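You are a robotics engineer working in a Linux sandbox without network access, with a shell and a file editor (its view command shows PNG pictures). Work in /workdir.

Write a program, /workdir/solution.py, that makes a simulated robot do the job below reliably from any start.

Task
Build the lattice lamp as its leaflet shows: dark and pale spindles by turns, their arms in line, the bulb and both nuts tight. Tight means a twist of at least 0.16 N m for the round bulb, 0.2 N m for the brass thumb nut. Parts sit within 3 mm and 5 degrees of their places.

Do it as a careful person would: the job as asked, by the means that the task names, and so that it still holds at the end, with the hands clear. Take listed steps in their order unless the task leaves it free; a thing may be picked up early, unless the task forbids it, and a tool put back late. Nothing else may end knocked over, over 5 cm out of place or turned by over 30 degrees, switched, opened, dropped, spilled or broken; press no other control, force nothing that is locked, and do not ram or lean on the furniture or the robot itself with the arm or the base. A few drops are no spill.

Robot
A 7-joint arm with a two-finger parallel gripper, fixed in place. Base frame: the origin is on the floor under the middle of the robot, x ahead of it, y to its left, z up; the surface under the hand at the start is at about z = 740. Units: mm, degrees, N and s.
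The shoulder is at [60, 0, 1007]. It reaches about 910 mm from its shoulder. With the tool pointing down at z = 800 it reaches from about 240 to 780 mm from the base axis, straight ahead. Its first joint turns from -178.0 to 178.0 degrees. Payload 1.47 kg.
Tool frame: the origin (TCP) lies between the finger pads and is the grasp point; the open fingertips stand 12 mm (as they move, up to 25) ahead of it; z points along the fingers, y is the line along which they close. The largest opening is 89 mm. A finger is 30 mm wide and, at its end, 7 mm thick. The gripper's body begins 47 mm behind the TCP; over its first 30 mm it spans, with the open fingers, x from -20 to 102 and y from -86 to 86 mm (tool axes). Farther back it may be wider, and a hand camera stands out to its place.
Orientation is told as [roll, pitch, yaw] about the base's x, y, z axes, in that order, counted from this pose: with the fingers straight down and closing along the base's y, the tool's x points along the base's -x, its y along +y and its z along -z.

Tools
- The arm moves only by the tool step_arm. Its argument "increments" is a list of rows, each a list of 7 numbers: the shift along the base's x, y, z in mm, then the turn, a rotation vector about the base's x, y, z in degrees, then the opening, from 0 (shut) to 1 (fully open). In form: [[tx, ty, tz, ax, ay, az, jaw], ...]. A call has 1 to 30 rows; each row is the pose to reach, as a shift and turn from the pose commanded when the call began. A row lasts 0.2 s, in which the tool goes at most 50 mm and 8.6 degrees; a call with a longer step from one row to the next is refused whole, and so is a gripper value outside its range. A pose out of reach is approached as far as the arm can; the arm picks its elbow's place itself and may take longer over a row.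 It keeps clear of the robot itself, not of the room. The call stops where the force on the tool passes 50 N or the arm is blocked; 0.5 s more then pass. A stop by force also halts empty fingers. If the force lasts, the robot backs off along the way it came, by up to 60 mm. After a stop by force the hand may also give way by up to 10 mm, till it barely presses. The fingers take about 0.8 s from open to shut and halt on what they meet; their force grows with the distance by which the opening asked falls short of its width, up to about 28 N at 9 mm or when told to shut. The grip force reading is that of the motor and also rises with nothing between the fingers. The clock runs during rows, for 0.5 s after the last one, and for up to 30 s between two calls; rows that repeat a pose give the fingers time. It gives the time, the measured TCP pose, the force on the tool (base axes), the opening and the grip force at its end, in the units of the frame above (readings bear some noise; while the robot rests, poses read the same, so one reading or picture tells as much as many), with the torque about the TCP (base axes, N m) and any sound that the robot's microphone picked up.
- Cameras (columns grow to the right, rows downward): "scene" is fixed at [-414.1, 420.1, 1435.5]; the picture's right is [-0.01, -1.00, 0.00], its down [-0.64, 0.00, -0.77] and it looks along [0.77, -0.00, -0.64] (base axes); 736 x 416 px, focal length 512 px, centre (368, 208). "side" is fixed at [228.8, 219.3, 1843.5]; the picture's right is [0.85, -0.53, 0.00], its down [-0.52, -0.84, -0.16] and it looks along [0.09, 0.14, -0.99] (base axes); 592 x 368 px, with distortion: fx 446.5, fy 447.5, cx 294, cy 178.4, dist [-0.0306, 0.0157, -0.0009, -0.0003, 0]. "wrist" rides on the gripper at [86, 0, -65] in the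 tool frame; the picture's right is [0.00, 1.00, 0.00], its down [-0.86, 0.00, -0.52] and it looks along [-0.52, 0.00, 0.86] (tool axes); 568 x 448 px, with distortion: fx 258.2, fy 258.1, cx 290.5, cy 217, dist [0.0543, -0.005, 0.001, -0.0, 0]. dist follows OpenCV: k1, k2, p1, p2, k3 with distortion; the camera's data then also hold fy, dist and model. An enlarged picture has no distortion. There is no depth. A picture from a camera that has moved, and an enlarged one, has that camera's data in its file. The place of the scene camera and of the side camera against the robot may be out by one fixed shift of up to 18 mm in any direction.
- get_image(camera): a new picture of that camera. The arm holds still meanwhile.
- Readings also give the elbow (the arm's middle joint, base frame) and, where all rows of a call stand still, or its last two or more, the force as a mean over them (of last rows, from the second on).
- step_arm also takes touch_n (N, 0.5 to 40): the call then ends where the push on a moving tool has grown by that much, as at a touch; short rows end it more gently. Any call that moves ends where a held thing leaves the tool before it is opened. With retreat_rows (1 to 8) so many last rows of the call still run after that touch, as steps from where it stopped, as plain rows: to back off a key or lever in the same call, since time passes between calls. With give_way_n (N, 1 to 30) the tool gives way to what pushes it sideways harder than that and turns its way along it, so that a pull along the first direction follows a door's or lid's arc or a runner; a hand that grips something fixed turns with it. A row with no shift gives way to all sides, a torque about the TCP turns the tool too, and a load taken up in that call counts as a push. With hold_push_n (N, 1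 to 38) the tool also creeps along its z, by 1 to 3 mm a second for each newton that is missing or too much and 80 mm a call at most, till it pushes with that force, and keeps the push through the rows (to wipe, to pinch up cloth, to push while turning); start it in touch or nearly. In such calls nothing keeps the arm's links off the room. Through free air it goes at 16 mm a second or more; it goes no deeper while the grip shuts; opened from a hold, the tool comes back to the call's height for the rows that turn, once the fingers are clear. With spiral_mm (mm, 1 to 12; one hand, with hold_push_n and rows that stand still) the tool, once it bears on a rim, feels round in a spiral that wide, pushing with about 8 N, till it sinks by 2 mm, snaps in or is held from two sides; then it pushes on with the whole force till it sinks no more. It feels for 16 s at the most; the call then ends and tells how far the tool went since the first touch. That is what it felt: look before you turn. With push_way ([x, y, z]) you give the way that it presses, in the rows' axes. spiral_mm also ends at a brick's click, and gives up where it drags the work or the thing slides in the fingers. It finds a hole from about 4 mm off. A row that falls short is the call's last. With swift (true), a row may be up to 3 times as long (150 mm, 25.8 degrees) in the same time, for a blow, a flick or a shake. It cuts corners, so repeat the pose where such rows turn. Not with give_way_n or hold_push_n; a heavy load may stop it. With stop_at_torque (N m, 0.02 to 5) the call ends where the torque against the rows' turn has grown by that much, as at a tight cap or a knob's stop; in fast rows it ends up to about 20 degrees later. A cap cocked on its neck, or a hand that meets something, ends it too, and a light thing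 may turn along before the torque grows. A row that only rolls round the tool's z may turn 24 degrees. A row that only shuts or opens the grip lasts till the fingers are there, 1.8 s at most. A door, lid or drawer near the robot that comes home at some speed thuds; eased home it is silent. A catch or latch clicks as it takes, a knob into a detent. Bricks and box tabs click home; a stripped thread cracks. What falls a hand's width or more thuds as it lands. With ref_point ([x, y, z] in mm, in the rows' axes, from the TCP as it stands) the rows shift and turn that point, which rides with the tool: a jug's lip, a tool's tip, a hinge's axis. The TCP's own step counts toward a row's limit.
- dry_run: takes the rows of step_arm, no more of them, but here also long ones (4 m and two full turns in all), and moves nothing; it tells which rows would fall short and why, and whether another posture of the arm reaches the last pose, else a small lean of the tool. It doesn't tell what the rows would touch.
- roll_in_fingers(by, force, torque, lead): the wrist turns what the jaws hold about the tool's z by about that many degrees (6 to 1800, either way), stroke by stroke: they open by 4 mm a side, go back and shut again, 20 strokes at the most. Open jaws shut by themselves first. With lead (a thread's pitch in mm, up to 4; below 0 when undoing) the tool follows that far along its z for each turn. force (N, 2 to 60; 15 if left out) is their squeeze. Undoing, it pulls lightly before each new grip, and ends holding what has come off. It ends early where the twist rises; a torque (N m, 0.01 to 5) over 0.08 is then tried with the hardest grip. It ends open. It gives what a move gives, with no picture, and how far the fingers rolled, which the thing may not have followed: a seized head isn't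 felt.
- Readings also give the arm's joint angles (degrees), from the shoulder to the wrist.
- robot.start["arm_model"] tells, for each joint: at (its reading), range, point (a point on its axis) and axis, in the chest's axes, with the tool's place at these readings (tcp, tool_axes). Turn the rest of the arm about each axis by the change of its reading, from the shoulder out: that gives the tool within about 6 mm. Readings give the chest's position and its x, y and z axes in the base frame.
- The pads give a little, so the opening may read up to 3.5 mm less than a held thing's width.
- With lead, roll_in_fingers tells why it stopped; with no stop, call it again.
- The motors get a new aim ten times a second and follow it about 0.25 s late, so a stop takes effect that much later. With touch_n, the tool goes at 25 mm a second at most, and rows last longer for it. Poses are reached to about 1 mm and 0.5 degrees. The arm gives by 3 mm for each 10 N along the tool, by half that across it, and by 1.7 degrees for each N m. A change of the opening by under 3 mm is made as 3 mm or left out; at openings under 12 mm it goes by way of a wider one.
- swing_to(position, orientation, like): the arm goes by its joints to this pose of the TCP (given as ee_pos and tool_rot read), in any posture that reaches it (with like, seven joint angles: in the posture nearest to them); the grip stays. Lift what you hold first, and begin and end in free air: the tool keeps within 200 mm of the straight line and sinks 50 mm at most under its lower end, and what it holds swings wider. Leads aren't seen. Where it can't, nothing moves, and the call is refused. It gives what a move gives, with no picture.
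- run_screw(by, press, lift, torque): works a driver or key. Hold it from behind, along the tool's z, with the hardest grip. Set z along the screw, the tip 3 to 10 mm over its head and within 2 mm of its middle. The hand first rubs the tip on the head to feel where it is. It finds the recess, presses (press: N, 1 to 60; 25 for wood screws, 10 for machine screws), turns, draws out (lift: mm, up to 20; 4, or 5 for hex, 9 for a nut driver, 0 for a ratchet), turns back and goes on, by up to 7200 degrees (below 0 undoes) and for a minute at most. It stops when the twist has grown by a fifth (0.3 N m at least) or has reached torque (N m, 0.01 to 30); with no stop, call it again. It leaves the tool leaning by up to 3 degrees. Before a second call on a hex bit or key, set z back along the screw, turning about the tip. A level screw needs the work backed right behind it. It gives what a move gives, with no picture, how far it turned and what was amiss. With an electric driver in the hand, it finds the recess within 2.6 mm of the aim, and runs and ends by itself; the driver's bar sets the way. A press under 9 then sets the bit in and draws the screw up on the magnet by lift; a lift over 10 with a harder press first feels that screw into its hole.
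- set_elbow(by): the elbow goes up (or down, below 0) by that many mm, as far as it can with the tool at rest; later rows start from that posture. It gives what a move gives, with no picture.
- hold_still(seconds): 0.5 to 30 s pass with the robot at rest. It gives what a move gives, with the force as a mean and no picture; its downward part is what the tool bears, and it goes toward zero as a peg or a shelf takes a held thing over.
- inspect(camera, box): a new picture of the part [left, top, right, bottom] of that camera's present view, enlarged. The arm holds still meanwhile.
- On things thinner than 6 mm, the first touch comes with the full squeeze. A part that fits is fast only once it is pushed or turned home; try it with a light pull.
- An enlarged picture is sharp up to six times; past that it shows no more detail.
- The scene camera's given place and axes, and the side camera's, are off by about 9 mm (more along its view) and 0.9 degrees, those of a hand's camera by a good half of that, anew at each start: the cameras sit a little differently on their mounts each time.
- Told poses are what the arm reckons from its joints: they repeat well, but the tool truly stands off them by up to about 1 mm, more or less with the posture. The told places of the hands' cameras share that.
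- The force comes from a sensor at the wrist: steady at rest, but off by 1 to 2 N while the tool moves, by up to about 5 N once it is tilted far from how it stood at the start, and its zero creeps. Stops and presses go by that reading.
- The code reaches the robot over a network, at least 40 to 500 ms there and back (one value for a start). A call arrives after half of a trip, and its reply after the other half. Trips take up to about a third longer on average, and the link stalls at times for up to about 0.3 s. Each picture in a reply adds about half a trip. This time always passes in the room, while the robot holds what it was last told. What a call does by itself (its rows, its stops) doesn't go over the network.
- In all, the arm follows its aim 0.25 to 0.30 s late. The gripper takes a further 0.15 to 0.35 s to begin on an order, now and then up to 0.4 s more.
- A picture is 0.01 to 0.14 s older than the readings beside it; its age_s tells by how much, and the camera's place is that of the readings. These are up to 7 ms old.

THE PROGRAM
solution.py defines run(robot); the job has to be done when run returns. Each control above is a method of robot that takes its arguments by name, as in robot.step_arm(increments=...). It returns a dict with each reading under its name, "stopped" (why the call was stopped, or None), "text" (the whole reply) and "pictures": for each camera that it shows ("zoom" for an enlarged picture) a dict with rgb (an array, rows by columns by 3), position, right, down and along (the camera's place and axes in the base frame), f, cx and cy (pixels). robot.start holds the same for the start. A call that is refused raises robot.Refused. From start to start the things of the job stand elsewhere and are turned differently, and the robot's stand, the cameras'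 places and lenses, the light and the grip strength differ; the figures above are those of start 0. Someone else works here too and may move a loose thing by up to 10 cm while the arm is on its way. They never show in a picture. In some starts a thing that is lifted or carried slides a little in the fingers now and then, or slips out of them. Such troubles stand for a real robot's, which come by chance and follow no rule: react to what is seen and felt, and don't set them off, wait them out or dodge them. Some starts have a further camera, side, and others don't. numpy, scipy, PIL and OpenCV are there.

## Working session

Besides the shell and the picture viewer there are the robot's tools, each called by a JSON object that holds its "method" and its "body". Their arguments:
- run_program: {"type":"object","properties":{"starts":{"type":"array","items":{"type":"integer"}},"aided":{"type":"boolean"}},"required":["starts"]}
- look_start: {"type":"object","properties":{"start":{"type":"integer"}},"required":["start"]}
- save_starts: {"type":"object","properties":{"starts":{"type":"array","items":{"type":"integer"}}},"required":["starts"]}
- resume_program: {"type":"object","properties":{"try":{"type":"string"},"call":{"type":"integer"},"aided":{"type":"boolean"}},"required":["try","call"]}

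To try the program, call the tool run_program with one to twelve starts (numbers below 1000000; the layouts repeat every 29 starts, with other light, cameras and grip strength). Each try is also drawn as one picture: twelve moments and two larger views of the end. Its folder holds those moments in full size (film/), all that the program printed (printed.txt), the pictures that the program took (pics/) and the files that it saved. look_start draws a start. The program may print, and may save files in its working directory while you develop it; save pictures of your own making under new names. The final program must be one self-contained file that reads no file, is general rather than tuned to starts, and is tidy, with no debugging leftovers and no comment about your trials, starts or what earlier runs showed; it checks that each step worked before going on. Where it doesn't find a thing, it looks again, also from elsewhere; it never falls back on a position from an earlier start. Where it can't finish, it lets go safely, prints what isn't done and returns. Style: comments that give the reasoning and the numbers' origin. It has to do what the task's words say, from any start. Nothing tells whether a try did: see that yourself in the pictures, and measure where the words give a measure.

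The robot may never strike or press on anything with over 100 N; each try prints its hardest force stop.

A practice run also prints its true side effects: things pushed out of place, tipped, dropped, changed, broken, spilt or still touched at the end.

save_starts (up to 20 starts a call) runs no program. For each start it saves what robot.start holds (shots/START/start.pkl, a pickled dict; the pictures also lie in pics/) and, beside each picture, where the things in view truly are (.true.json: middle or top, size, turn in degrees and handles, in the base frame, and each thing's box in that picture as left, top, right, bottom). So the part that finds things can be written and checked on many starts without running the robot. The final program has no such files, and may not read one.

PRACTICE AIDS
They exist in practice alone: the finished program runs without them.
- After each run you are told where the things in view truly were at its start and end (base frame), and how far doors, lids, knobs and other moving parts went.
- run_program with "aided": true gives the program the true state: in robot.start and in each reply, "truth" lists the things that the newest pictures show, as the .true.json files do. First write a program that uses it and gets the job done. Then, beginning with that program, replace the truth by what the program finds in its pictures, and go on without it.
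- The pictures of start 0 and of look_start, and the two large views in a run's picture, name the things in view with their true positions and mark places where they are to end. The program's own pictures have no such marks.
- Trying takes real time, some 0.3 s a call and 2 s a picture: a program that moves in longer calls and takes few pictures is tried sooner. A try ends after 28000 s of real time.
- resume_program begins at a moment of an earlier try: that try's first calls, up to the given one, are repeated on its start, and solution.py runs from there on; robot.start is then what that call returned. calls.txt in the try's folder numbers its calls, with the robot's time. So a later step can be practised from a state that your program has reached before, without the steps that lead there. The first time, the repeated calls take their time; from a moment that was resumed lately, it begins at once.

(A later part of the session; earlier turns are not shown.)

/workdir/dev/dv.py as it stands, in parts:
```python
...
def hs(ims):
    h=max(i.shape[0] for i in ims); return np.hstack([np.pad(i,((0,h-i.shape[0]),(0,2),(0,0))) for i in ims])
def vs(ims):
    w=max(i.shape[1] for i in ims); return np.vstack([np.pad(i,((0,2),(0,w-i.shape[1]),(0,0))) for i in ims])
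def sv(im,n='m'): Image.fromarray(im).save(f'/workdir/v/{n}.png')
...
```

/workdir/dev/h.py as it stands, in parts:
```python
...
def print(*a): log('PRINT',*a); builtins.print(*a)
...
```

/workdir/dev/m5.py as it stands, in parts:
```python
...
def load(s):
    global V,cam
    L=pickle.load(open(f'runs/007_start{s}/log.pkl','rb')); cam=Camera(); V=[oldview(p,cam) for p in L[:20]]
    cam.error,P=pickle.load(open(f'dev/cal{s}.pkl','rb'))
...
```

{"method": "run_program", "body": {"starts": [100,101,102,103,104,105,106,107,108,109,110,111]}}

```text
start 100: the simulator could not run this start; take another

start 101: the program did not end by itself; ended at 79 s after 70 calls; force stops 0; side effects: none; picture: runs/045_start101/film.png
truly, at the start (base frame, mm): weighted lamp plinth middle [575.0, 287.0, 845.0], turned -38.0 degrees; dark spindle middle [252.0, 663.0, 780.0], turned 6.0 degrees; dark spindle middle [351.0, 696.0, 780.0], turned -144.0 degrees; dark spindle middle [445.0, 644.0, 780.0], turned 153.0 degrees; dark spindle middle [443.0, 509.0, 791.0], turned -46.0 degrees; dark spindle middle [510.0, 541.0, 780.0], turned 162.0 degrees; pale spindle middle [678.0, 99.0, 791.0], turned -36.0 degrees; pale spindle middle [717.0, 71.0, 791.0], turned -36.0 degrees; pale spindle middle [756.0, 43.0, 791.0], turned -36.0 degrees; pale spindle middle [794.0, 15.0, 791.0], turned -36.0 degrees; pale spindle middle [919.0, 1.0, 780.0], turned 162.0 degrees; bored post middle [308.0, 583.0, 764.0], turned -29.0 degrees; bored post middle [292.0, 412.0, 771.0], turned 31.0 degrees; bored post middle [466.0, 209.0, 771.0], turned -105.0 degrees; bored post middle [658.0, 385.0, 771.0], turned -109.0 degrees; middle rail middle [287.0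, 278.0, 750.0], turned 135.0 degrees
truly, at the end (base frame, mm): weighted lamp plinth middle [575.0, 287.0, 845.0], turned -38.0 degrees; dark spindle middle [252.0, 663.0, 780.0], turned 6.0 degrees; dark spindle middle [351.0, 696.0, 780.0], turned -144.0 degrees; dark spindle middle [445.0, 644.0, 780.0], turned 153.0 degrees; dark spindle middle [443.0, 509.0, 791.0], turned -46.0 degrees; dark spindle middle [510.0, 541.0, 780.0], turned 162.0 degrees; pale spindle middle [678.0, 99.0, 791.0], turned -36.0 degrees; pale spindle middle [717.0, 71.0, 791.0], turned -36.0 degrees; pale spindle middle [756.0, 43.0, 791.0], turned -36.0 degrees; pale spindle middle [794.0, 15.0, 791.0], turned -36.0 degrees; pale spindle middle [919.0, 1.0, 780.0], turned 162.0 degrees; bored post middle [308.0, 583.0, 764.0], turned -29.0 degrees; bored post middle [292.0, 412.0, 771.0], turned 31.0 degrees; bored post middle [466.0, 209.0, 771.0], turned -105.0 degrees; bored post middle [658.0, 385.0, 771.0], turned -109.0 degrees; middle rail middle [287.0, 278.0, 750.0], turned 135.0 degrees

start 102: the program ran to its end; ended at 2225 s after 854 calls; force stops 0; side effects: none; picture: runs/045_start102/film.png
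truly, at the start (base frame, mm): weighted lamp plinth middle [458.0, 319.0, 845.0], turned -42.0 degrees; dark spindle middle [309.0, 733.0, 780.0], turned -96.0 degrees; dark spindle middle [272.0, 664.0, 791.0], turned -45.0 degrees; dark spindle middle [375.0, 658.0, 780.0], turned 164.0 degrees; dark spindle middle [340.0, 597.0, 791.0], turned -45.0 degrees; dark spindle middle [501.0, 499.0, 780.0], turned 0.0 degrees; pale spindle middle [609.0, 203.0, 791.0], turned -49.0 degrees; pale spindle middle [572.0, 97.0, 780.0], turned 99.0 degrees; pale spindle middle [672.0, 130.0, 791.0], turned -49.0 degrees; pale spindle middle [703.0, 94.0, 791.0], turned -49.0 degrees; pale spindle middle [748.0, -28.0, 780.0], turned 66.0 degrees; bored post middle [302.0, 564.0, 763.0], turned 178.0 degrees; bored post middle [148.0, 605.0, 771.0], turned 56.0 degrees; bored post middle [149.0, 371.0, 771.0], turned -86.0 degrees; bored post middle [443.0, 639.0, 771.0], turned -70.0 degrees; middle rail middle [198.0, 453.0, 750.0], turned -45.0 degrees
truly, at the end (base frame, mm): weighted lamp plinth middle [458.0, 319.0, 845.0], turned -42.0 degrees; dark spindle middle [456.0, 264.0, 895.0], turned -43.0 degrees; dark spindle middle [483.0, 240.0, 813.0], turned 138.0 degrees; dark spindle middle [403.0, 312.0, 895.0], turned -42.0 degrees; dark spindle middle [430.0, 288.0, 813.0], turned -42.0 degrees; dark spindle middle [377.0, 337.0, 813.0], turned 138.0 degrees; pale spindle middle [456.0, 264.0, 813.0], turned 137.0 degrees; pale spindle middle [376.0, 337.0, 895.0], turned 137.0 degrees; pale spindle middle [403.0, 312.0, 813.0], turned 138.0 degrees; pale spindle middle [483.0, 240.0, 895.0], turned -43.0 degrees; pale spindle middle [430.0, 288.0, 895.0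], turned 137.0 degrees; bored post middle [506.0, 218.0, 895.0], turned 93.0 degrees; bored post middle [506.0, 219.0, 813.0], turned 28.0 degrees; bored post middle [353.0, 358.0, 813.0], turned -136.0 degrees; bored post middle [354.0, 358.0, 895.0], turned -81.0 degrees; middle rail middle [430.0, 288.0, 854.0], turned -42.0 degrees
upper right post: the part is not seen to sit right
the lamp is built

start 103: the simulator could not run this start; take another

start 104: the simulator could not run this start; take another

start 105: the simulator could not run this start; take another

start 106: the simulator could not run this start; take another

start 107: the simulator could not run this start; take another

start 108: the program ran to its end; ended at 2358 s after 865 calls; force stops 0; side effects: none; picture: runs/045_start108/film.png
truly, at the start (base frame, mm): weighted lamp plinth middle [487.0, -200.0, 845.0], turned -90.0 degrees; dark spindle middle [635.0, 167.0, 780.0], turned 79.0 degrees; dark spindle middle [556.0, 133.0, 791.0], turned -94.0 degrees; dark spindle middle [552.0, 86.0, 791.0], turned -94.0 degrees; dark spindle middle [667.0, 45.0, 780.0], turned 164.0 degrees; dark spindle middle [593.0, -92.0, 780.0], turned 97.0 degrees; pale spindle middle [489.0, -389.0, 791.0], turned -89.0 degrees; pale spindle middle [401.0, -449.0, 780.0], turned -53.0 degrees; pale spindle middle [491.0, -485.0, 791.0], turned -89.0 degrees; pale spindle middle [492.0, -533.0, 791.0], turned -89.0 degrees; pale spindle middle [423.0, -657.0, 780.0], turned 129.0 degrees; bored post middle [439.0, 280.0, 771.0], turned 49.0 degrees; bored post middle [417.0, -20.0, 771.0], turned 69.0 degrees; bored post middle [609.0, -165.0, 771.0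], turned 114.0 degrees; bored post middle [363.0, 220.0, 771.0], turned 79.0 degrees; middle rail middle [319.0, 39.0, 750.0], turned 110.0 degrees
truly, at the end (base frame, mm): weighted lamp plinth middle [487.0, -200.0, 845.0], turned -90.0 degrees; dark spindle middle [445.0, -272.0, 813.0], turned 90.0 degrees; dark spindle middle [445.0, -128.0, 813.0], turned 90.0 degrees; dark spindle middle [445.0, -200.0, 813.0], turned -90.0 degrees; dark spindle middle [445.0, -164.0, 895.0], turned 90.0 degrees; dark spindle middle [445.0, -236.0, 895.0], turned 90.0 degrees; pale spindle middle [445.0, -128.0, 895.0], turned -90.0 degrees; pale spindle middle [445.0, -272.0, 895.0], turned 90.0 degrees; pale spindle middle [445.0, -164.0, 813.0], turned 90.0 degrees; pale spindle middle [445.0, -236.0, 813.0], turned 90.0 degrees; pale spindle middle [445.0, -200.0, 895.0], turned 91.0 degrees; bored post middle [445.0, -97.0, 813.0], turned 45.0 degrees; bored post middle [445.0, -303.0, 895.0], turned 62.0 degrees; bored post middle [445.0, -97.0, 895.0], turned 114.0 degrees; bored post middle [444.0, -303.0, 813.0], turned 111.0 degrees; middle rail middle [445.0, -200.0, 854.0], turned 90.0 degrees
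the lamp is built

start 109: the simulator could not run this start; take another

start 110: the program ran to its end; ended at 4044 s after 1857 calls; force stops 0; side effects: none; picture: runs/045_start110/film.png
truly, at the start (base frame, mm): weighted lamp plinth middle [524.0, 256.0, 845.0], turned -43.0 degrees; dark spindle middle [242.0, 588.0, 791.0], turned -43.0 degrees; dark spindle middle [277.0, 555.0, 791.0], turned -43.0 degrees; dark spindle middle [441.0, 564.0, 780.0], turned -15.0 degrees; dark spindle middle [347.0, 489.0, 791.0], turned -43.0 degrees; dark spindle middle [516.0, 448.0, 780.0], turned -41.0 degrees; pale spindle middle [547.0, 58.0, 780.0], turned -35.0 degrees; pale spindle middle [682.0, 52.0, 791.0], turned -41.0 degrees; pale spindle middle [648.0, -17.0, 780.0], turned 171.0 degrees; pale spindle middle [755.0, -11.0, 791.0], turned -41.0 degrees; pale spindle middle [754.0, -153.0, 780.0], turned 122.0 degrees; bored post middle [323.0, 641.0, 771.0], turned -4.0 degrees; bored post middle [187.0, 527.0, 771.0], turned -103.0 degrees; bored post middle [377.0, 586.0, 771.0], turned -123.0 degrees; bored post middle [146.0, 492.0, 771.0], turned 72.0 degrees; middle rail middle [218.0, 340.0, 750.0], turned -58.0 degrees
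truly, at the end (base frame, mm): weighted lamp plinth middle [524.0, 256.0, 845.0], turned -43.0 degrees; dark spindle middle [496.0, 225.0, 813.0], turned -43.0 degrees; dark spindle middle [522.0, 201.0, 895.0], turned -43.0 degrees; dark spindle middle [443.0, 274.0, 813.0], turned 137.0 degrees; dark spindle middle [548.0, 176.0, 813.0], turned 137.0 degrees; dark spindle middle [469.0, 250.0, 895.0], turned -43.0 degrees; pale spindle middle [469.0, 250.0, 813.0], turned 137.0 degrees; pale spindle middle [522.0, 201.0, 813.0], turned 137.0 degrees; pale spindle middle [495.0, 226.0, 895.0], turned 137.0 degrees; pale spindle middle [442.0, 275.0, 895.0], turned 137.0 degrees; pale spindle middle [548.0, 177.0, 895.0], turned 137.0 degrees; bored post middle [571.0, 156.0, 813.0], turned -2.0 degrees; bored post middle [571.0, 155.0, 895.0], turned -27.0 degrees; bored post middle [420.0, 295.0, 813.0], turned -166.0 degrees; bored post middle [420.0, 295.0, 895.0], turned -18.0 degrees; middle rail middle [495.0, 226.0, 854.0], turned -43.0 degrees
lower left post: the part slipped out
upper right post: the part was laid in the open and is looked for anew
panel: an end of the panel is caught
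panel: the part slipped out
panel: no such part is to be seen
panel: no such part is to be seen
panel: no such part is to be seen
not done: panel

start 111: the simulator could not run this start; take another
```

```bash
cd /workdir; free -m; cat /sys/fs/cgroup/memory.max /sys/fs/cgroup/memory.peak /sys/fs/cgroup/memory.events 2>/dev/null; df -h /workdir /tmp | cat; ls -d runs/045*; for s in 100 101 103; do echo == $s; ls -la runs/045_start$s | head; tail -3 runs/045_start$s/calls.txt; cat runs/045_start$s/printed.txt; done; dmesg 2>/dev/null | tail -5
```

```text
               total        used        free      shared  buff/cache   available
Mem:            3984         381        2838          13        1013        3603
Swap:              0           0           0
Filesystem      Size  Used Avail Use% Mounted on
/dev/vda        252G   15G   67G  18% /
/dev/vda        252G   15G   67G  18% /
runs/045_start100
runs/045_start101
runs/045_start102
runs/045_start103
runs/045_start104
runs/045_start105
runs/045_start106
runs/045_start107
runs/045_start108
runs/045_start109
runs/045_start110
runs/045_start111
== 100
total 152
drwxr-xr-x   4 agent agent   4096 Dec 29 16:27 .
drwxr-xr-x 131 agent agent   4096 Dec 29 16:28 ..
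drwxr-xr-x   2 agent agent   4096 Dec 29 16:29 .link
drwxr-xr-x   2 agent agent   4096 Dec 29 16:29 pics
-rw-r--r--   1 agent agent      0 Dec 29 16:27 printed.txt
-rw-r--r--   1 agent agent 136281 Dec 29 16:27 solution.py
== 101
total 1720
drwxr-xr-x   4 agent agent    4096 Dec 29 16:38 .
drwxr-xr-x 131 agent agent    4096 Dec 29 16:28 ..
-rw-r--r--   1 agent agent    1379 Jan  1  1970 calls.txt
drwxr-xr-x   2 agent agent    4096 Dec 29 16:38 film
-rw-r--r--   1 agent agent 1599028 Jan  1  1970 film.png
drwxr-xr-x   2 agent agent    4096 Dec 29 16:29 pics
-rw-r--r--   1 agent agent       0 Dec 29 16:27 printed.txt
-rw-r--r--   1 agent agent  136281 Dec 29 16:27 solution.py
68 77.4 s step_arm
69 78.5 s hold_still
70 78.6 s inspect
== 103
total 152
drwxr-xr-x   4 agent agent   4096 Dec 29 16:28 .
drwxr-xr-x 131 agent agent   4096 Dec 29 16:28 ..
drwxr-xr-x   2 agent agent   4096 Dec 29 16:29 .link
drwxr-xr-x   2 agent agent   4096 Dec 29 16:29 pics
-rw-r--r--   1 agent agent      0 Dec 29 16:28 printed.txt
-rw-r--r--   1 agent agent 136281 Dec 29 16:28 solution.pytail: cannot open 'runs/045_start100/calls.txt' for reading: No such file or directory
tail: cannot open 'runs/045_start103/calls.txt' for reading: No such file or directory
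```

View /workdir/runs/045_start110/film.png

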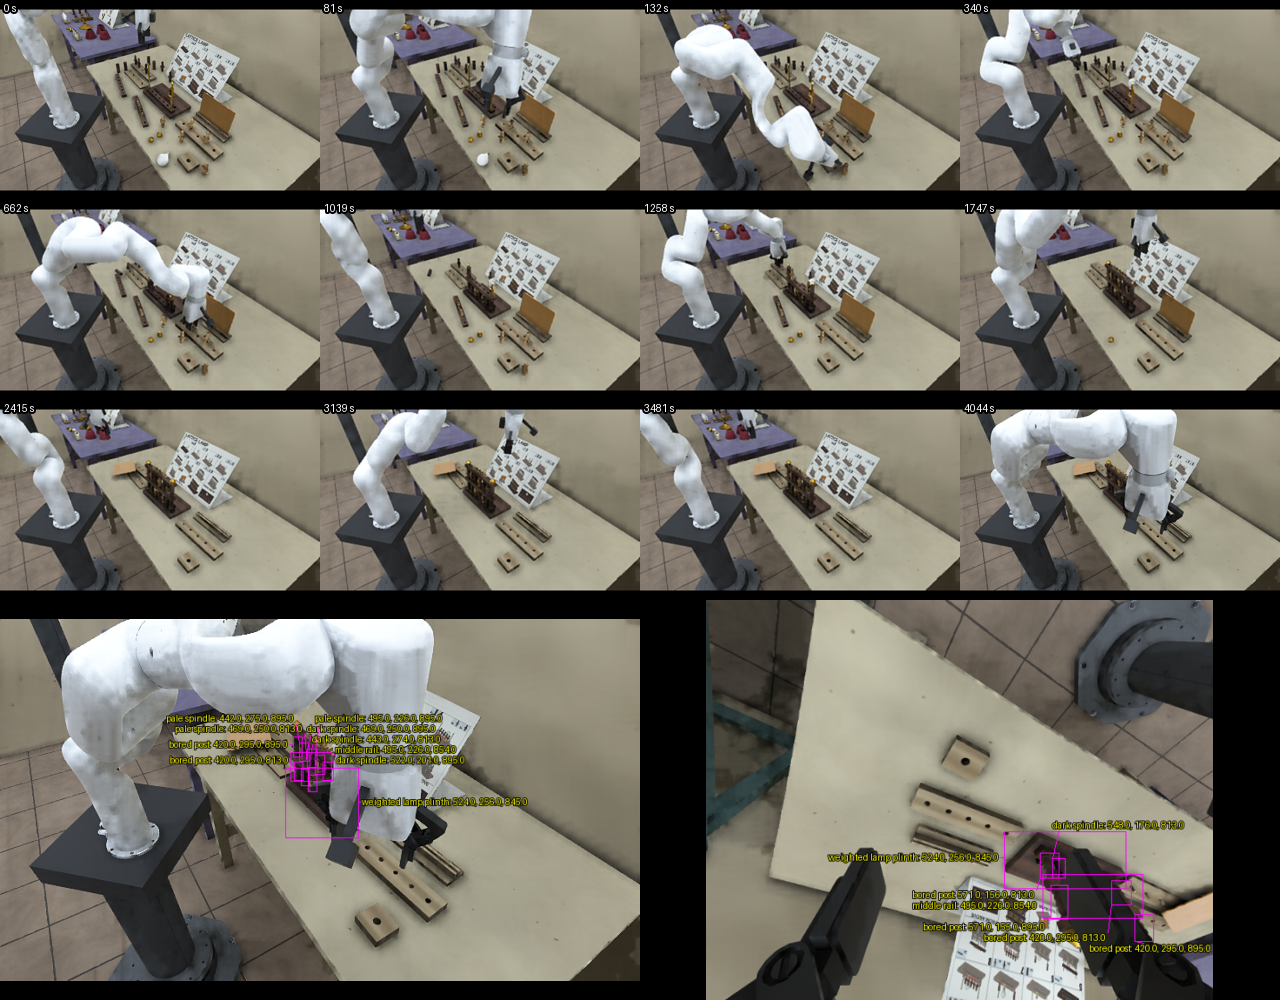

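```bash
cd /workdir/runs/045_start110; ls pics | wc -l; ls pics | tail -3; awk '$2>1990 && $2<2330' calls.txt | awk '{printf "%s:%s:%s ", $1,$2,substr($4,1,4)}'; echo; ls pics/*.png | wc -l; cat pics/$(ls pics | grep json | tail -1); ls -la ../045_start100/pics | tail -3;  ls ../045_start1{00,03,04,05,06,07,09,11}/pics | grep -c png; for s in 100 103 104 105 106 107 109 111; do ls ../045_start$s/pics/*.png | wc -l; done
```

```text
770
992_zoom.png
997_zoom.json
997_zoom.png
810:1992.6:step 811:1994.6:step 812:1995.8:set_ 813:1997.2:hold 814:1997.7:insp 815:2001.7:step 816:2003.1:hold 817:2003.6:insp 818:2008.8:step 819:2013.2:step 820:2014.6:hold 821:2015.0:insp 822:2022.4:step 823:2023.8:set_ 824:2025.3:hold 825:2025.7:insp 826:2032.7:step 827:2033.8:step 828:2038.3:step 829:2039.8:set_ 830:2041.2:hold 831:2041.7:insp 832:2045.3:step 833:2046.7:hold 834:2047.2:insp 835:2052.4:step 836:2056.8:step 837:2058.2:hold 838:2058.6:insp 839:2062.4:step 840:2064.0:set_ 841:2065.4:hold 842:2065.8:insp 843:2090.1:step 844:2091.3:step 845:2094.0:step 846:2095.4:hold 847:2095.8:insp 848:2100.0:step 849:2101.4:hold 850:2101.8:insp 851:2107.3:step 852:2110.0:step 853:2111.4:hold 854:2111.8:insp 855:2115.9:step 856:2121.0:step 857:2124.1:step 858:2125.5:hold 859:2125.9:insp 860:2127.4:step 861:2130.5:step 862:2132.0:hold 863:2132.7:insp 864:2135.1:step 865:2136.9:step 866:2138.3:hold 867:2140.2:step 868:2141.6:step 869:2144.2:step 870:2146.9:step 871:2148.5:step 872:2150.6:step 873:2152.0:set_ 874:2153.5:hold 875:2153.9:insp 876:2155.8:step 877:2157.2:hold 878:2160.2:step 879:2161.7:hold 880:2163.0:step 881:2164.4:hold 882:2165.6:step 883:2167.1:hold 884:2168.3:step 885:2169.8:hold 886:2170.9:step 887:2172.3:hold 888:2173.5:step 889:2174.9:hold 890:2176.0:step 891:2177.4:hold 892:2178.6:step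 893:2180.0:hold 894:2181.2:step 895:2182.6:hold 896:2183.8:step 897:2185.2:hold 898:2187.6:step 899:2188.9:hold 900:2190.1:step 901:2191.5:hold 902:2193.7:step 903:2198.1:step 904:2199.7:step 905:2200.9:step 906:2202.0:step 907:2204.2:step 908:2206.4:step 909:2207.9:set_ 910:2209.3:hold 911:2209.7:insp 912:2213.4:step 913:2215.1:set_ 914:2216.5:hold 915:2217.0:insp 916:2222.3:step 917:2226.3:step 918:2227.7:hold 919:2228.1:insp 920:2231.6:step 921:2233.0:hold 922:2233.4:insp 923:2236.6:step 924:2237.8:step 925:2239.2:hold 926:2239.6:insp 927:2243.7:step 928:2244.8:step 929:2246.9:step 930:2248.3:hold 931:2248.7:insp 932:2252.6:step 933:2254.0:hold 934:2254.4:insp 935:2259.6:step 936:2263.7:step 937:2265.1:hold 938:2265.5:insp 939:2268.8:step 940:2270.2:hold 941:2270.6:insp 942:2273.3:step 943:2274.4:step 944:2278.2:step 945:2279.6:set_ 946:2281.0:hold 947:2281.4:insp 948:2285.4:step 949:2286.8:hold 950:2287.2:insp 951:2292.5:step 952:2296.4:step 953:2297.8:hold 954:2298.3:insp 955:2301.9:step 956:2303.1:set_ 957:2304.5:hold 958:2304.9:insp 959:2307.9:step 960:2309.0:step 961:2314.4:step 962:2315.8:hold 963:2316.2:get_ 964:2317.9:step 965:2319.3:hold 966:2319.8:get_ 967:2321.7:step 968:2323.1:hold 969:2323.5:get_ 970:2325.2:step 971:2326.6:hold 972:2327.0:get_ 973:2328.8:step 
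385
{"position": [202.8, 679.8, 1096.1], "right": [1.0, 0.0032, -0.0011], "down": [0.0031, -0.8218, 0.5698], "along": [0.0009, -0.5698, -0.8218], "f": 682.5, "cx": 277.4, "cy": 213.1, "age_s": 0.033}-rw-r--r-- 1 agent agent 286369 Jan  1  1970 077_zoom.png
-rw-r--r-- 1 agent agent    195 Jan  1  1970 080_zoom.json
-rw-r--r-- 1 agent agent 285520 Jan  1  1970 080_zoom.png
200
25
25
25
25
25
25
25
25
```

```bash
cd /workdir; python3 - <<'E'
exec(open('dev/dv.py').read())
R='runs/045_start110/pics/'
L=lambda n:cv2.resize((255*(np.array(Image.open(f'{R}{n}_zoom.png'))[...,:3]/255.)**.7).astype('uint8'),None,fx=.75,fy=.75,interpolation=cv2.INTER_AREA)
sv(vs([hs([L(n) for n in r]) for r in ((859,863,875),(931,934,938),(941,947,950))]))
for n in (859,863,875,911,926,931): print(n,json.load(open(f'{R}{n}_zoom.json'))['position'])
E
ls runs/045_start110/film; sed -n '896,910p' runs/045_start110/calls.txt
```

```text
00_0s.png
01_81s.png
02_132s.png
03_340s.png
04_662s.png
05_1019s.png
06_1258s.png
07_1747s.png
08_2415s.png
09_3139s.png
10_3481s.png
11_4044s.png
896 2183.8 s step_arm
897 2185.2 s hold_still
898 2187.6 s step_arm
899 2188.9 s hold_still
900 2190.1 s step_arm
901 2191.5 s hold_still
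902 2193.7 s step_arm
903 2198.1 s step_arm
904 2199.7 s step_arm
905 2200.9 s step_arm
906 2202.0 s step_arm
907 2204.2 s step_arm
908 2206.4 s step_arm
909 2207.9 s set_elbow
910 2209.3 s hold_stillTraceback (most recent call last):
  File "<stdin>", line 4, in <module>
  File "<stdin>", line 3, in <lambda>
    fp = builtins.open(filename, "rb")
FileNotFoundError: [Errno 2] No such file or directory: 'runs/045_start110/pics/859_zoom.png'
```

View /workdir/v/m.png

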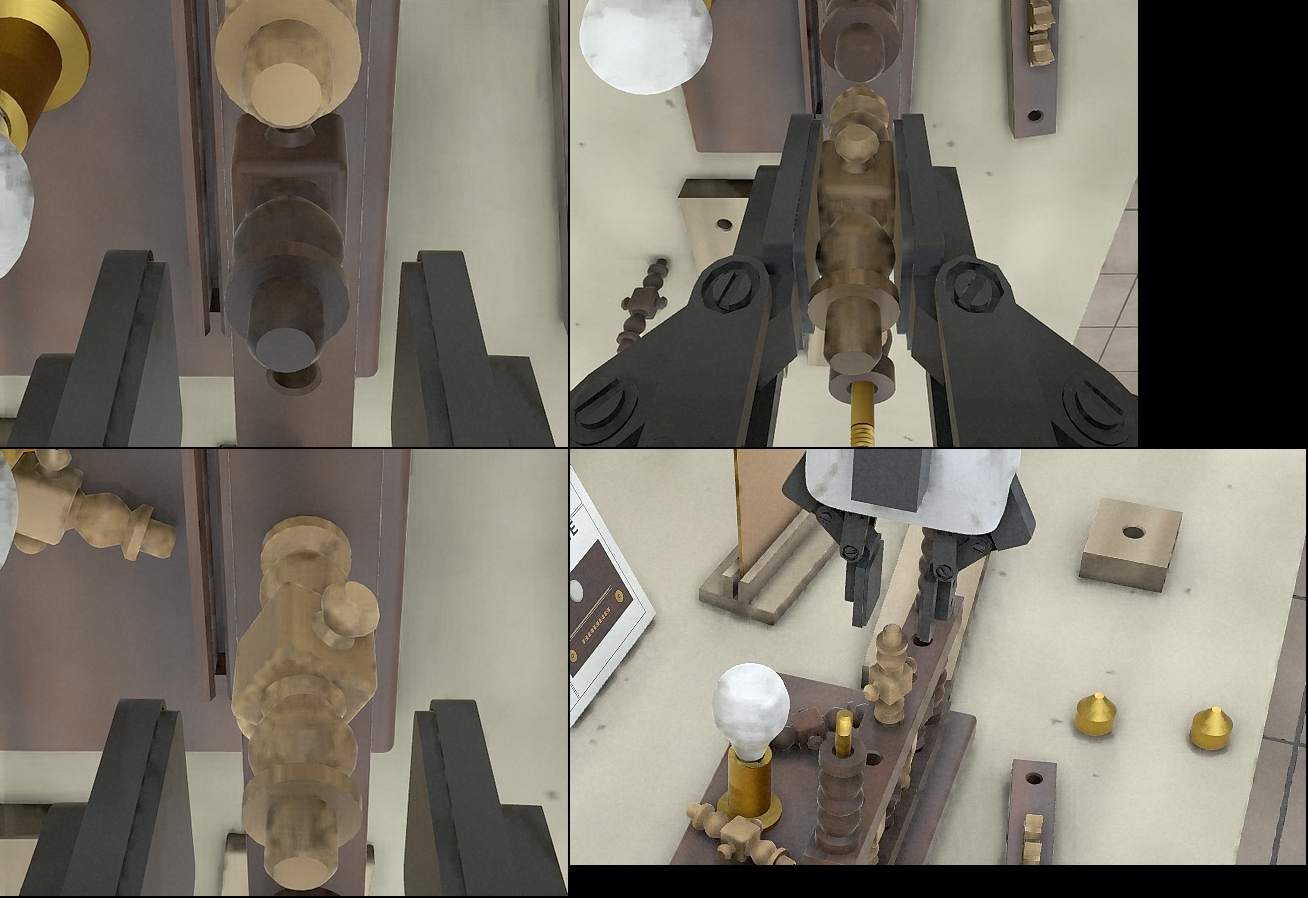

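```bash
cd /workdir; cat > dev/pm.py <<'E'
# pictures of a clean run by call number
def picmap(run):
    R=f'/workdir/runs/{run}/'
    files=sorted((f for f in glob.glob(R+'pics/*.png') if not os.path.basename(f).startswith('000')),key=lambda f:int(os.path.basename(f).split('_')[0]))
    calls=[int(l.split()[0]) for l in open(R+'calls.txt') if l.split()[-1] in('inspect','get_image')]
    assert len(files)==len(calls),(len(files),len(calls))
    return dict(zip(calls,files))
def picof(M,n,s=.75): return cv2.resize((255*(np.array(Image.open(M[n]))[...,:3]/255.)**.7).astype('uint8'),None,fx=s,fy=s,interpolation=cv2.INTER_AREA)
import os
E
python3 - <<'E'
exec(open('dev/dv.py').read()); exec(open('dev/pm.py').read())
M=picmap('045_start110')
sv(vs([hs([picof(M,n) for n in r]) for r in ((859,863,875),(931,934,938),(941,947,950))]))
for n in (859,863,875,911,926,931): print(n,M[n][-14:],json.load(open(M[n][:-3]+'json'))['position'])
E
```

```text
859 s/924_zoom.png [666.6, 216.8, 1039.7]
863 s/928_zoom.png [667.1, 216.8, 980.0]
875 s/940_zoom.png [407.0, 361.1, 1021.9]
911 s/977_zoom.png [-2.6, 749.9, 1029.6]
926 s/992_zoom.png [226.6, 721.5, 1030.7]
931 s/997_zoom.png [202.8, 679.8, 1096.1]
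```

View /workdir/v/m.png

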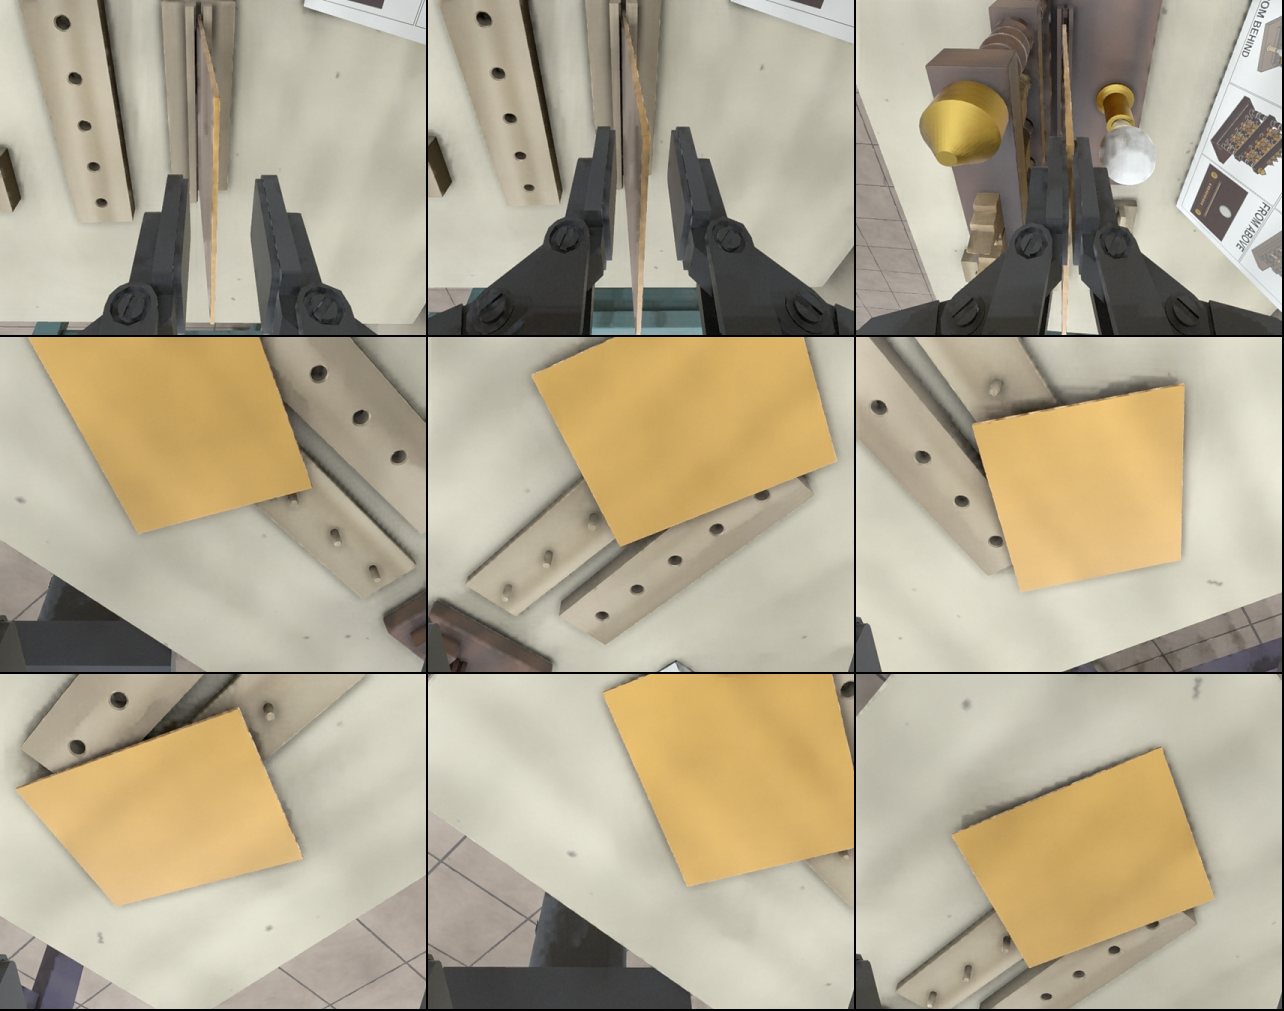

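```bash
cd /workdir; grep -h "^panel\|PRINT panel" runs/03[1-9]_*/printed.txt runs/04*/printed.txt | sort | uniq -c; grep -l "end of the panel\|panel does not" runs/03[1-9]_*/printed.txt runs/04*/printed.txt; awk '/^along panel/{c++} c==1' runs/044_start5/log.txt | head -48 | cut -c1-170; awk '/^along panel/{c++} c==2' runs/044_start5/log.txt | head -16 | cut -c1-170; echo; grep -h "slipped out" runs/03[0-9]_*/printed.txt runs/040*/printed.txt runs/045*/printed.txt runs/02[2-9]*/printed.txt | sed 's/lower //;s/upper //;s/ [0-9]:/:/;s/left //;s/right //' | sort | uniq -c
```

```text
      4 panel: an end of the panel is caught
      7 panel: no grip has room
      3 panel: no such part is to be seen
      1 panel: stopped in row 5: the force on the tool passed its limit at 55 N (the readings are from after the stop); the commanded pose is now the measured one
      1 panel: stopped in row 5: the force on the tool passed its limit at 56 N (the readings are from after the stop); the commanded pose is now the measured one
      4 panel: the hand has no room
      3 panel: the part is not where it was
      1 panel: the part slipped out
runs/036_start45/printed.txt
runs/038_start20/printed.txt
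runs/044_start5/printed.txt
runs/045_start110/printed.txt
along panel 1127 0.82/182 change in panel axes [3.5, -0.1, -1.7, -0.0, -1.4, -0.0]
refit plinth 0.70/389 [0.8, -0.8, 0.0, -0.0, -0.0, -0.0]
  #1128 3x[-0.8,0.4,-8.8,-2.5,-3.4,0.2,0] -> [483.3,358.1,946.6] F[-0.1,-0.5,0.2] T[0.08,0,0.03] w2.9  
  #1130 9x[-0.2,0.2,-13.5,-0.1,-0.1,-0,0]{'touch_n': 4.0} -> [483,358.5,933.3] F[0.1,-0.4,0] T[0.05,0,0.01] w2.9 j[44,19,-3,97,-4,65,-99] 
  #1132 3x[-2.4,1.8,-0.2,-0.1,0,-0,0]{'touch_n': 4.0} -> [480.5,361,933.4] F[0.1,-0.3,0.1] T[0.01,0.04,0] w2.9  
  #1134 1x[-1.1,0.6,-0,-0,0.1,-0,0]{'touch_n': 4.0} -> [479.1,361.7,933.3] F[0,-0.7,0.1] T[0.08,0.02,0.01] w2.9  
  #1136 1x[-0.9,0.6,0,-0.1,0,-0,0]{'touch_n': 4.0} -> [478.3,361.8,933.3] F[0.1,0,0.3] T[0.09,-0.01,0.04] w2.9  
  #1138 1x[-0.9,0.8,0,0.1,0.1,0.1,0]{'touch_n': 4.0} -> [477.3,363.1,932.9] F[0,-0.6,0.1] T[0.11,-0.02,0.03] w2.9  
  #1140 1x[-0.9,0.6,0.2,0.1,0.1,0.1,0]{'touch_n': 4.0} -> [476.1,363.1,934] F[0.1,-0.3,0.1] T[0.05,0,0.02] w2.9  
  #1142 1x[-0.8,0.9,-0.2,-0.1,0,-0,0]{'touch_n': 4.0} -> [476,364,933.6] F[-0.2,-0.6,0] T[0.04,-0.01,0.01] w2.9  
  #1144 1x[-1.1,0.8,-0.1,-0.1,0,-0,0]{'touch_n': 4.0} -> [474.9,365.1,933.3] F[0.4,-0.2,0] T[0.11,-0.01,0.01] w2.9  
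  #1146 1x[-1,0.7,-0.1,0.1,-0.2,-0.1,0]{'touch_n': 4.0} -> [473.9,365.9,933.5] F[0.5,-0.6,0.1] T[0.01,-0.01,0.02] w2.9  
  #1148 1x[-1.1,0.6,-0.1,0.1,0.1,-0,0]{'touch_n': 4.0} -> [474,365.7,933.5] F[2.1,-1.8,0.2] T[-0.17,-0.32,0.05] w2.9  
  #1150 7x[7.2,-5.5,-2.4,1.9,2.5,-0,0]{'touch_n': 4.0} -> [480.3,360.6,930.1] F[1.7,-1.3,0.4] T[-0.28,-0.35,0.04] w2.9  
  #1152 1x[0.8,-0.6,0.4,0,0,0,0]{'touch_n': 4.0} -> [480.6,360.3,930.7] F[1.1,-1.2,-0.5] T[-0.08,-0.2,0.02] w2.9  
PRINT panel: an end of the panel is caught
  #1154 5x[-0.1,0.2,149.1,-0,0.1,-0,0] -> [480.6,360.4,1079.2] F[-0.1,0.1,-0.6] T[0,-0.01,0.02] w2.9  
  #1155 13x[-387.4,268.4,-0.8,2,-2.5,-22.7,0] -> [93.3,628.8,1079.1] F[0.4,-0.1,0] T[0.04,0.06,0.01] w2.9 j[84,42,8,39,-6,101,-31] 
  #1156 5x[1.4,27,-152.4,-0,-0,-0,0] -> [94.3,655.6,926.2] F[0,-0.3,-0.1] T[0.05,-0.01,0.02] w2.9  
  #1157 1x[0,0,-0.6,0,0,0,0] -> [94.3,655.7,926.4] F[0,-0.3,0.2] T[0.05,0,0.01] w2.9  
  #1158 5x[0,0,-20.4,0,0,0,0]{'touch_n': 8.0} -> [94,655.7,905.5] F[-0.2,-0.2,0.1] T[0.04,-0.03,0.03] w2.9  
  #1159 4x[0,0,-6,0,0,0,0]{'touch_n': 9.0} -> [94.2,655.9,902.1] F[0.1,-0.6,2.9] T[0.16,0.03,0.02] w2.9  
lowered [-0.5, 1.4, -0.1] calls 3
  #1160 1x[0,0,0,0,0,0,0.1] -> [94.5,655.4,899.9] F[0,-0.2,0.3] T[0.03,-0.02,0.03] w6.0  
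  #1161 1x[0.1,-0.1,-2.8,1.2,0.7,-0,0.1] -> [94.7,655.5,897] F[-0.1,-0.4,0.4] T[0.04,-0.04,0.02] w6.0  
  #1162 1x[0,0,5,0,0,0,0.1] -> [94.7,655.2,901.9] F[0,-0.4,0.3] T[0.05,-0.03,0.02] w6.0  
  #1164 1x[0,0,0,0,0,0,0] -> [94.8,655.1,901.6] F[0.1,-0.2,0.4] T[0.07,0,0.02] w2.9  
  #1166 4x[0,0,30,0,0,0,0] -> [94.9,655.8,931.9] F[-0.2,-0.4,-0.1] T[0.07,-0.03,0.02] w2.9  
  #1167 4x[0.1,0.6,109.8,0.1,0,0,0] -> [94.4,655.8,1040.9] F[-0.1,-0.5,-0.6] T[0.08,-0.03,0.02] w2.9  
  #1168 13x[389.5,-298.3,0,-2.1,2.3,22.7,0] -> [484.4,357.5,1041.3] F[-0.1,-0.4,-0.3] T[0.06,-0.01,0.01] w2.9 j[41,18,0,80,0,84,-102] 
  #1169 2x[0,-0,-57.5,0,0,0,0] -> [484.7,358.1,985] F[-0.4,-0.3,0.8] T[0.05,-0.06,0.02] w2.9  
  #1170 1x[0,0,-28.7,-0,-0,-0,0]{'touch_n': 10.0} -> [483.8,357.8,955.3] F[0.2,-0.4,-0.1] T[0.05,0.01,0.01] w2.9  
along panel 1172 0.82/183 change in panel axes [4.0, -0.3, -1.9, -0.1, -1.6, -0.0]
refit plinth 0.69/377 [0.1, 0.3, 0.0, -0.0, 0.0, 0.0]
  #1173 3x[-1.2,1.3,-9,-2.8,-3.6,0.3,0] -> [483.2,359.3,946.9] F[0.1,-0.3,0] T[0.05,0.01,0.02] w2.9  
  #1175 10x[-0.1,-0.1,-13.6,-0.1,-0.1,-0.1,0]{'touch_n': 4.0} -> [482.9,359.3,933.2] F[0,-0.4,-0.1] T[0.07,0,0.03] w2.9 j[45,20,-3,97,-4,66,-100] 
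  #1177 2x[-2.3,1.7,0,-0.1,-0.1,-0.1,0]{'touch_n': 4.0} -> [480.7,360.5,933] F[0,-0.4,0] T[0.06,0,0.03] w2.9  
  #1179 1x[-1.1,0.9,0.2,-0.1,0.1,0.1,0]{'touch_n': 4.0} -> [479.6,361.3,933.8] F[0.3,-0.2,0] T[0.04,0.05,0.02] w2.9  
  #1181 1x[-1,0.8,-0.2,-0.1,0.1,0.1,0]{'touch_n': 4.0} -> [478.8,362.3,933.1] F[0.2,-0.1,0.1] T[0.06,0,0.02] w2.9  
  #1183 1x[-1,0.7,-0.1,-0.1,-0.1,-0.1,0]{'touch_n': 4.0} -> [477,363.6,933] F[-0.2,-0.3,-0.1] T[0.05,-0.05,0.02] w2.9  
  #1185 1x[-0.8,0.6,-0,0.1,0.1,-0.1,0]{'touch_n': 4.0} -> [476.4,364.2,933.5] F[-0.3,-0.2,0] T[0.04,-0.02,0.04] w2.9  
  #1187 1x[-0.9,0.5,-0.1,0.1,-0.1,-0.1,0]{'touch_n': 4.0} -> [475.7,364.2,933.2] F[0.2,-0.2,0] T[0.1,-0.05,0.03] w2.9  
  #1189 1x[-0.9,0.8,0,0.1,-0.1,-0.1,0]{'touch_n': 4.0} -> [474.7,365.3,932.9] F[0,-0.2,0] T[0.07,-0.03,0.02] w2.9  
  #1191 1x[-1,0.6,0,0.1,-0.1,-0.1,0]{'touch_n': 4.0} -> [473.4,366.2,932.9] F[0,-0.4,-0.1] T[0.03,-0.01,0.03] w2.9  
  #1193 1x[-0.8,0.7,0.1,0,0.1,0.1,0]{'touch_n': 4.0} -> [473.1,366.6,932.6] F[0.3,-0.6,-0.2] T[0,-0.2,0.03] w2.9  
  #1195 1x[-1.1,0.7,0.2,-0.1,0.1,-0,0]{'touch_n': 4.0} -> [473.1,366.8,933.5] F[1.2,-0.7,-0.3] T[-0.01,-0.13,0.03] w2.9  
  #1197 7x[7.2,-5.5,-2.5,1.8,2.4,-0.2,0]{'touch_n': 4.0} -> [479.1,361.5,930.5] F[1.2,-1.2,-0.3] T[-0.14,-0.19,0.04] w2.9  
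  #1199 1x[0.8,-0.6,0.1,-0.1,0,0.1,0]{'touch_n': 4.0} -> [480.1,361.4,930.4] F[0.2,-0.7,-0.1] T[0.02,-0.07,0.03] w2.9  

      2 middle rail: the part slipped out
      1 panel: the part slipped out
      4 post: the part slipped out
      4 spindle: the part slipped out
      1 top rail: the part slipped out
```

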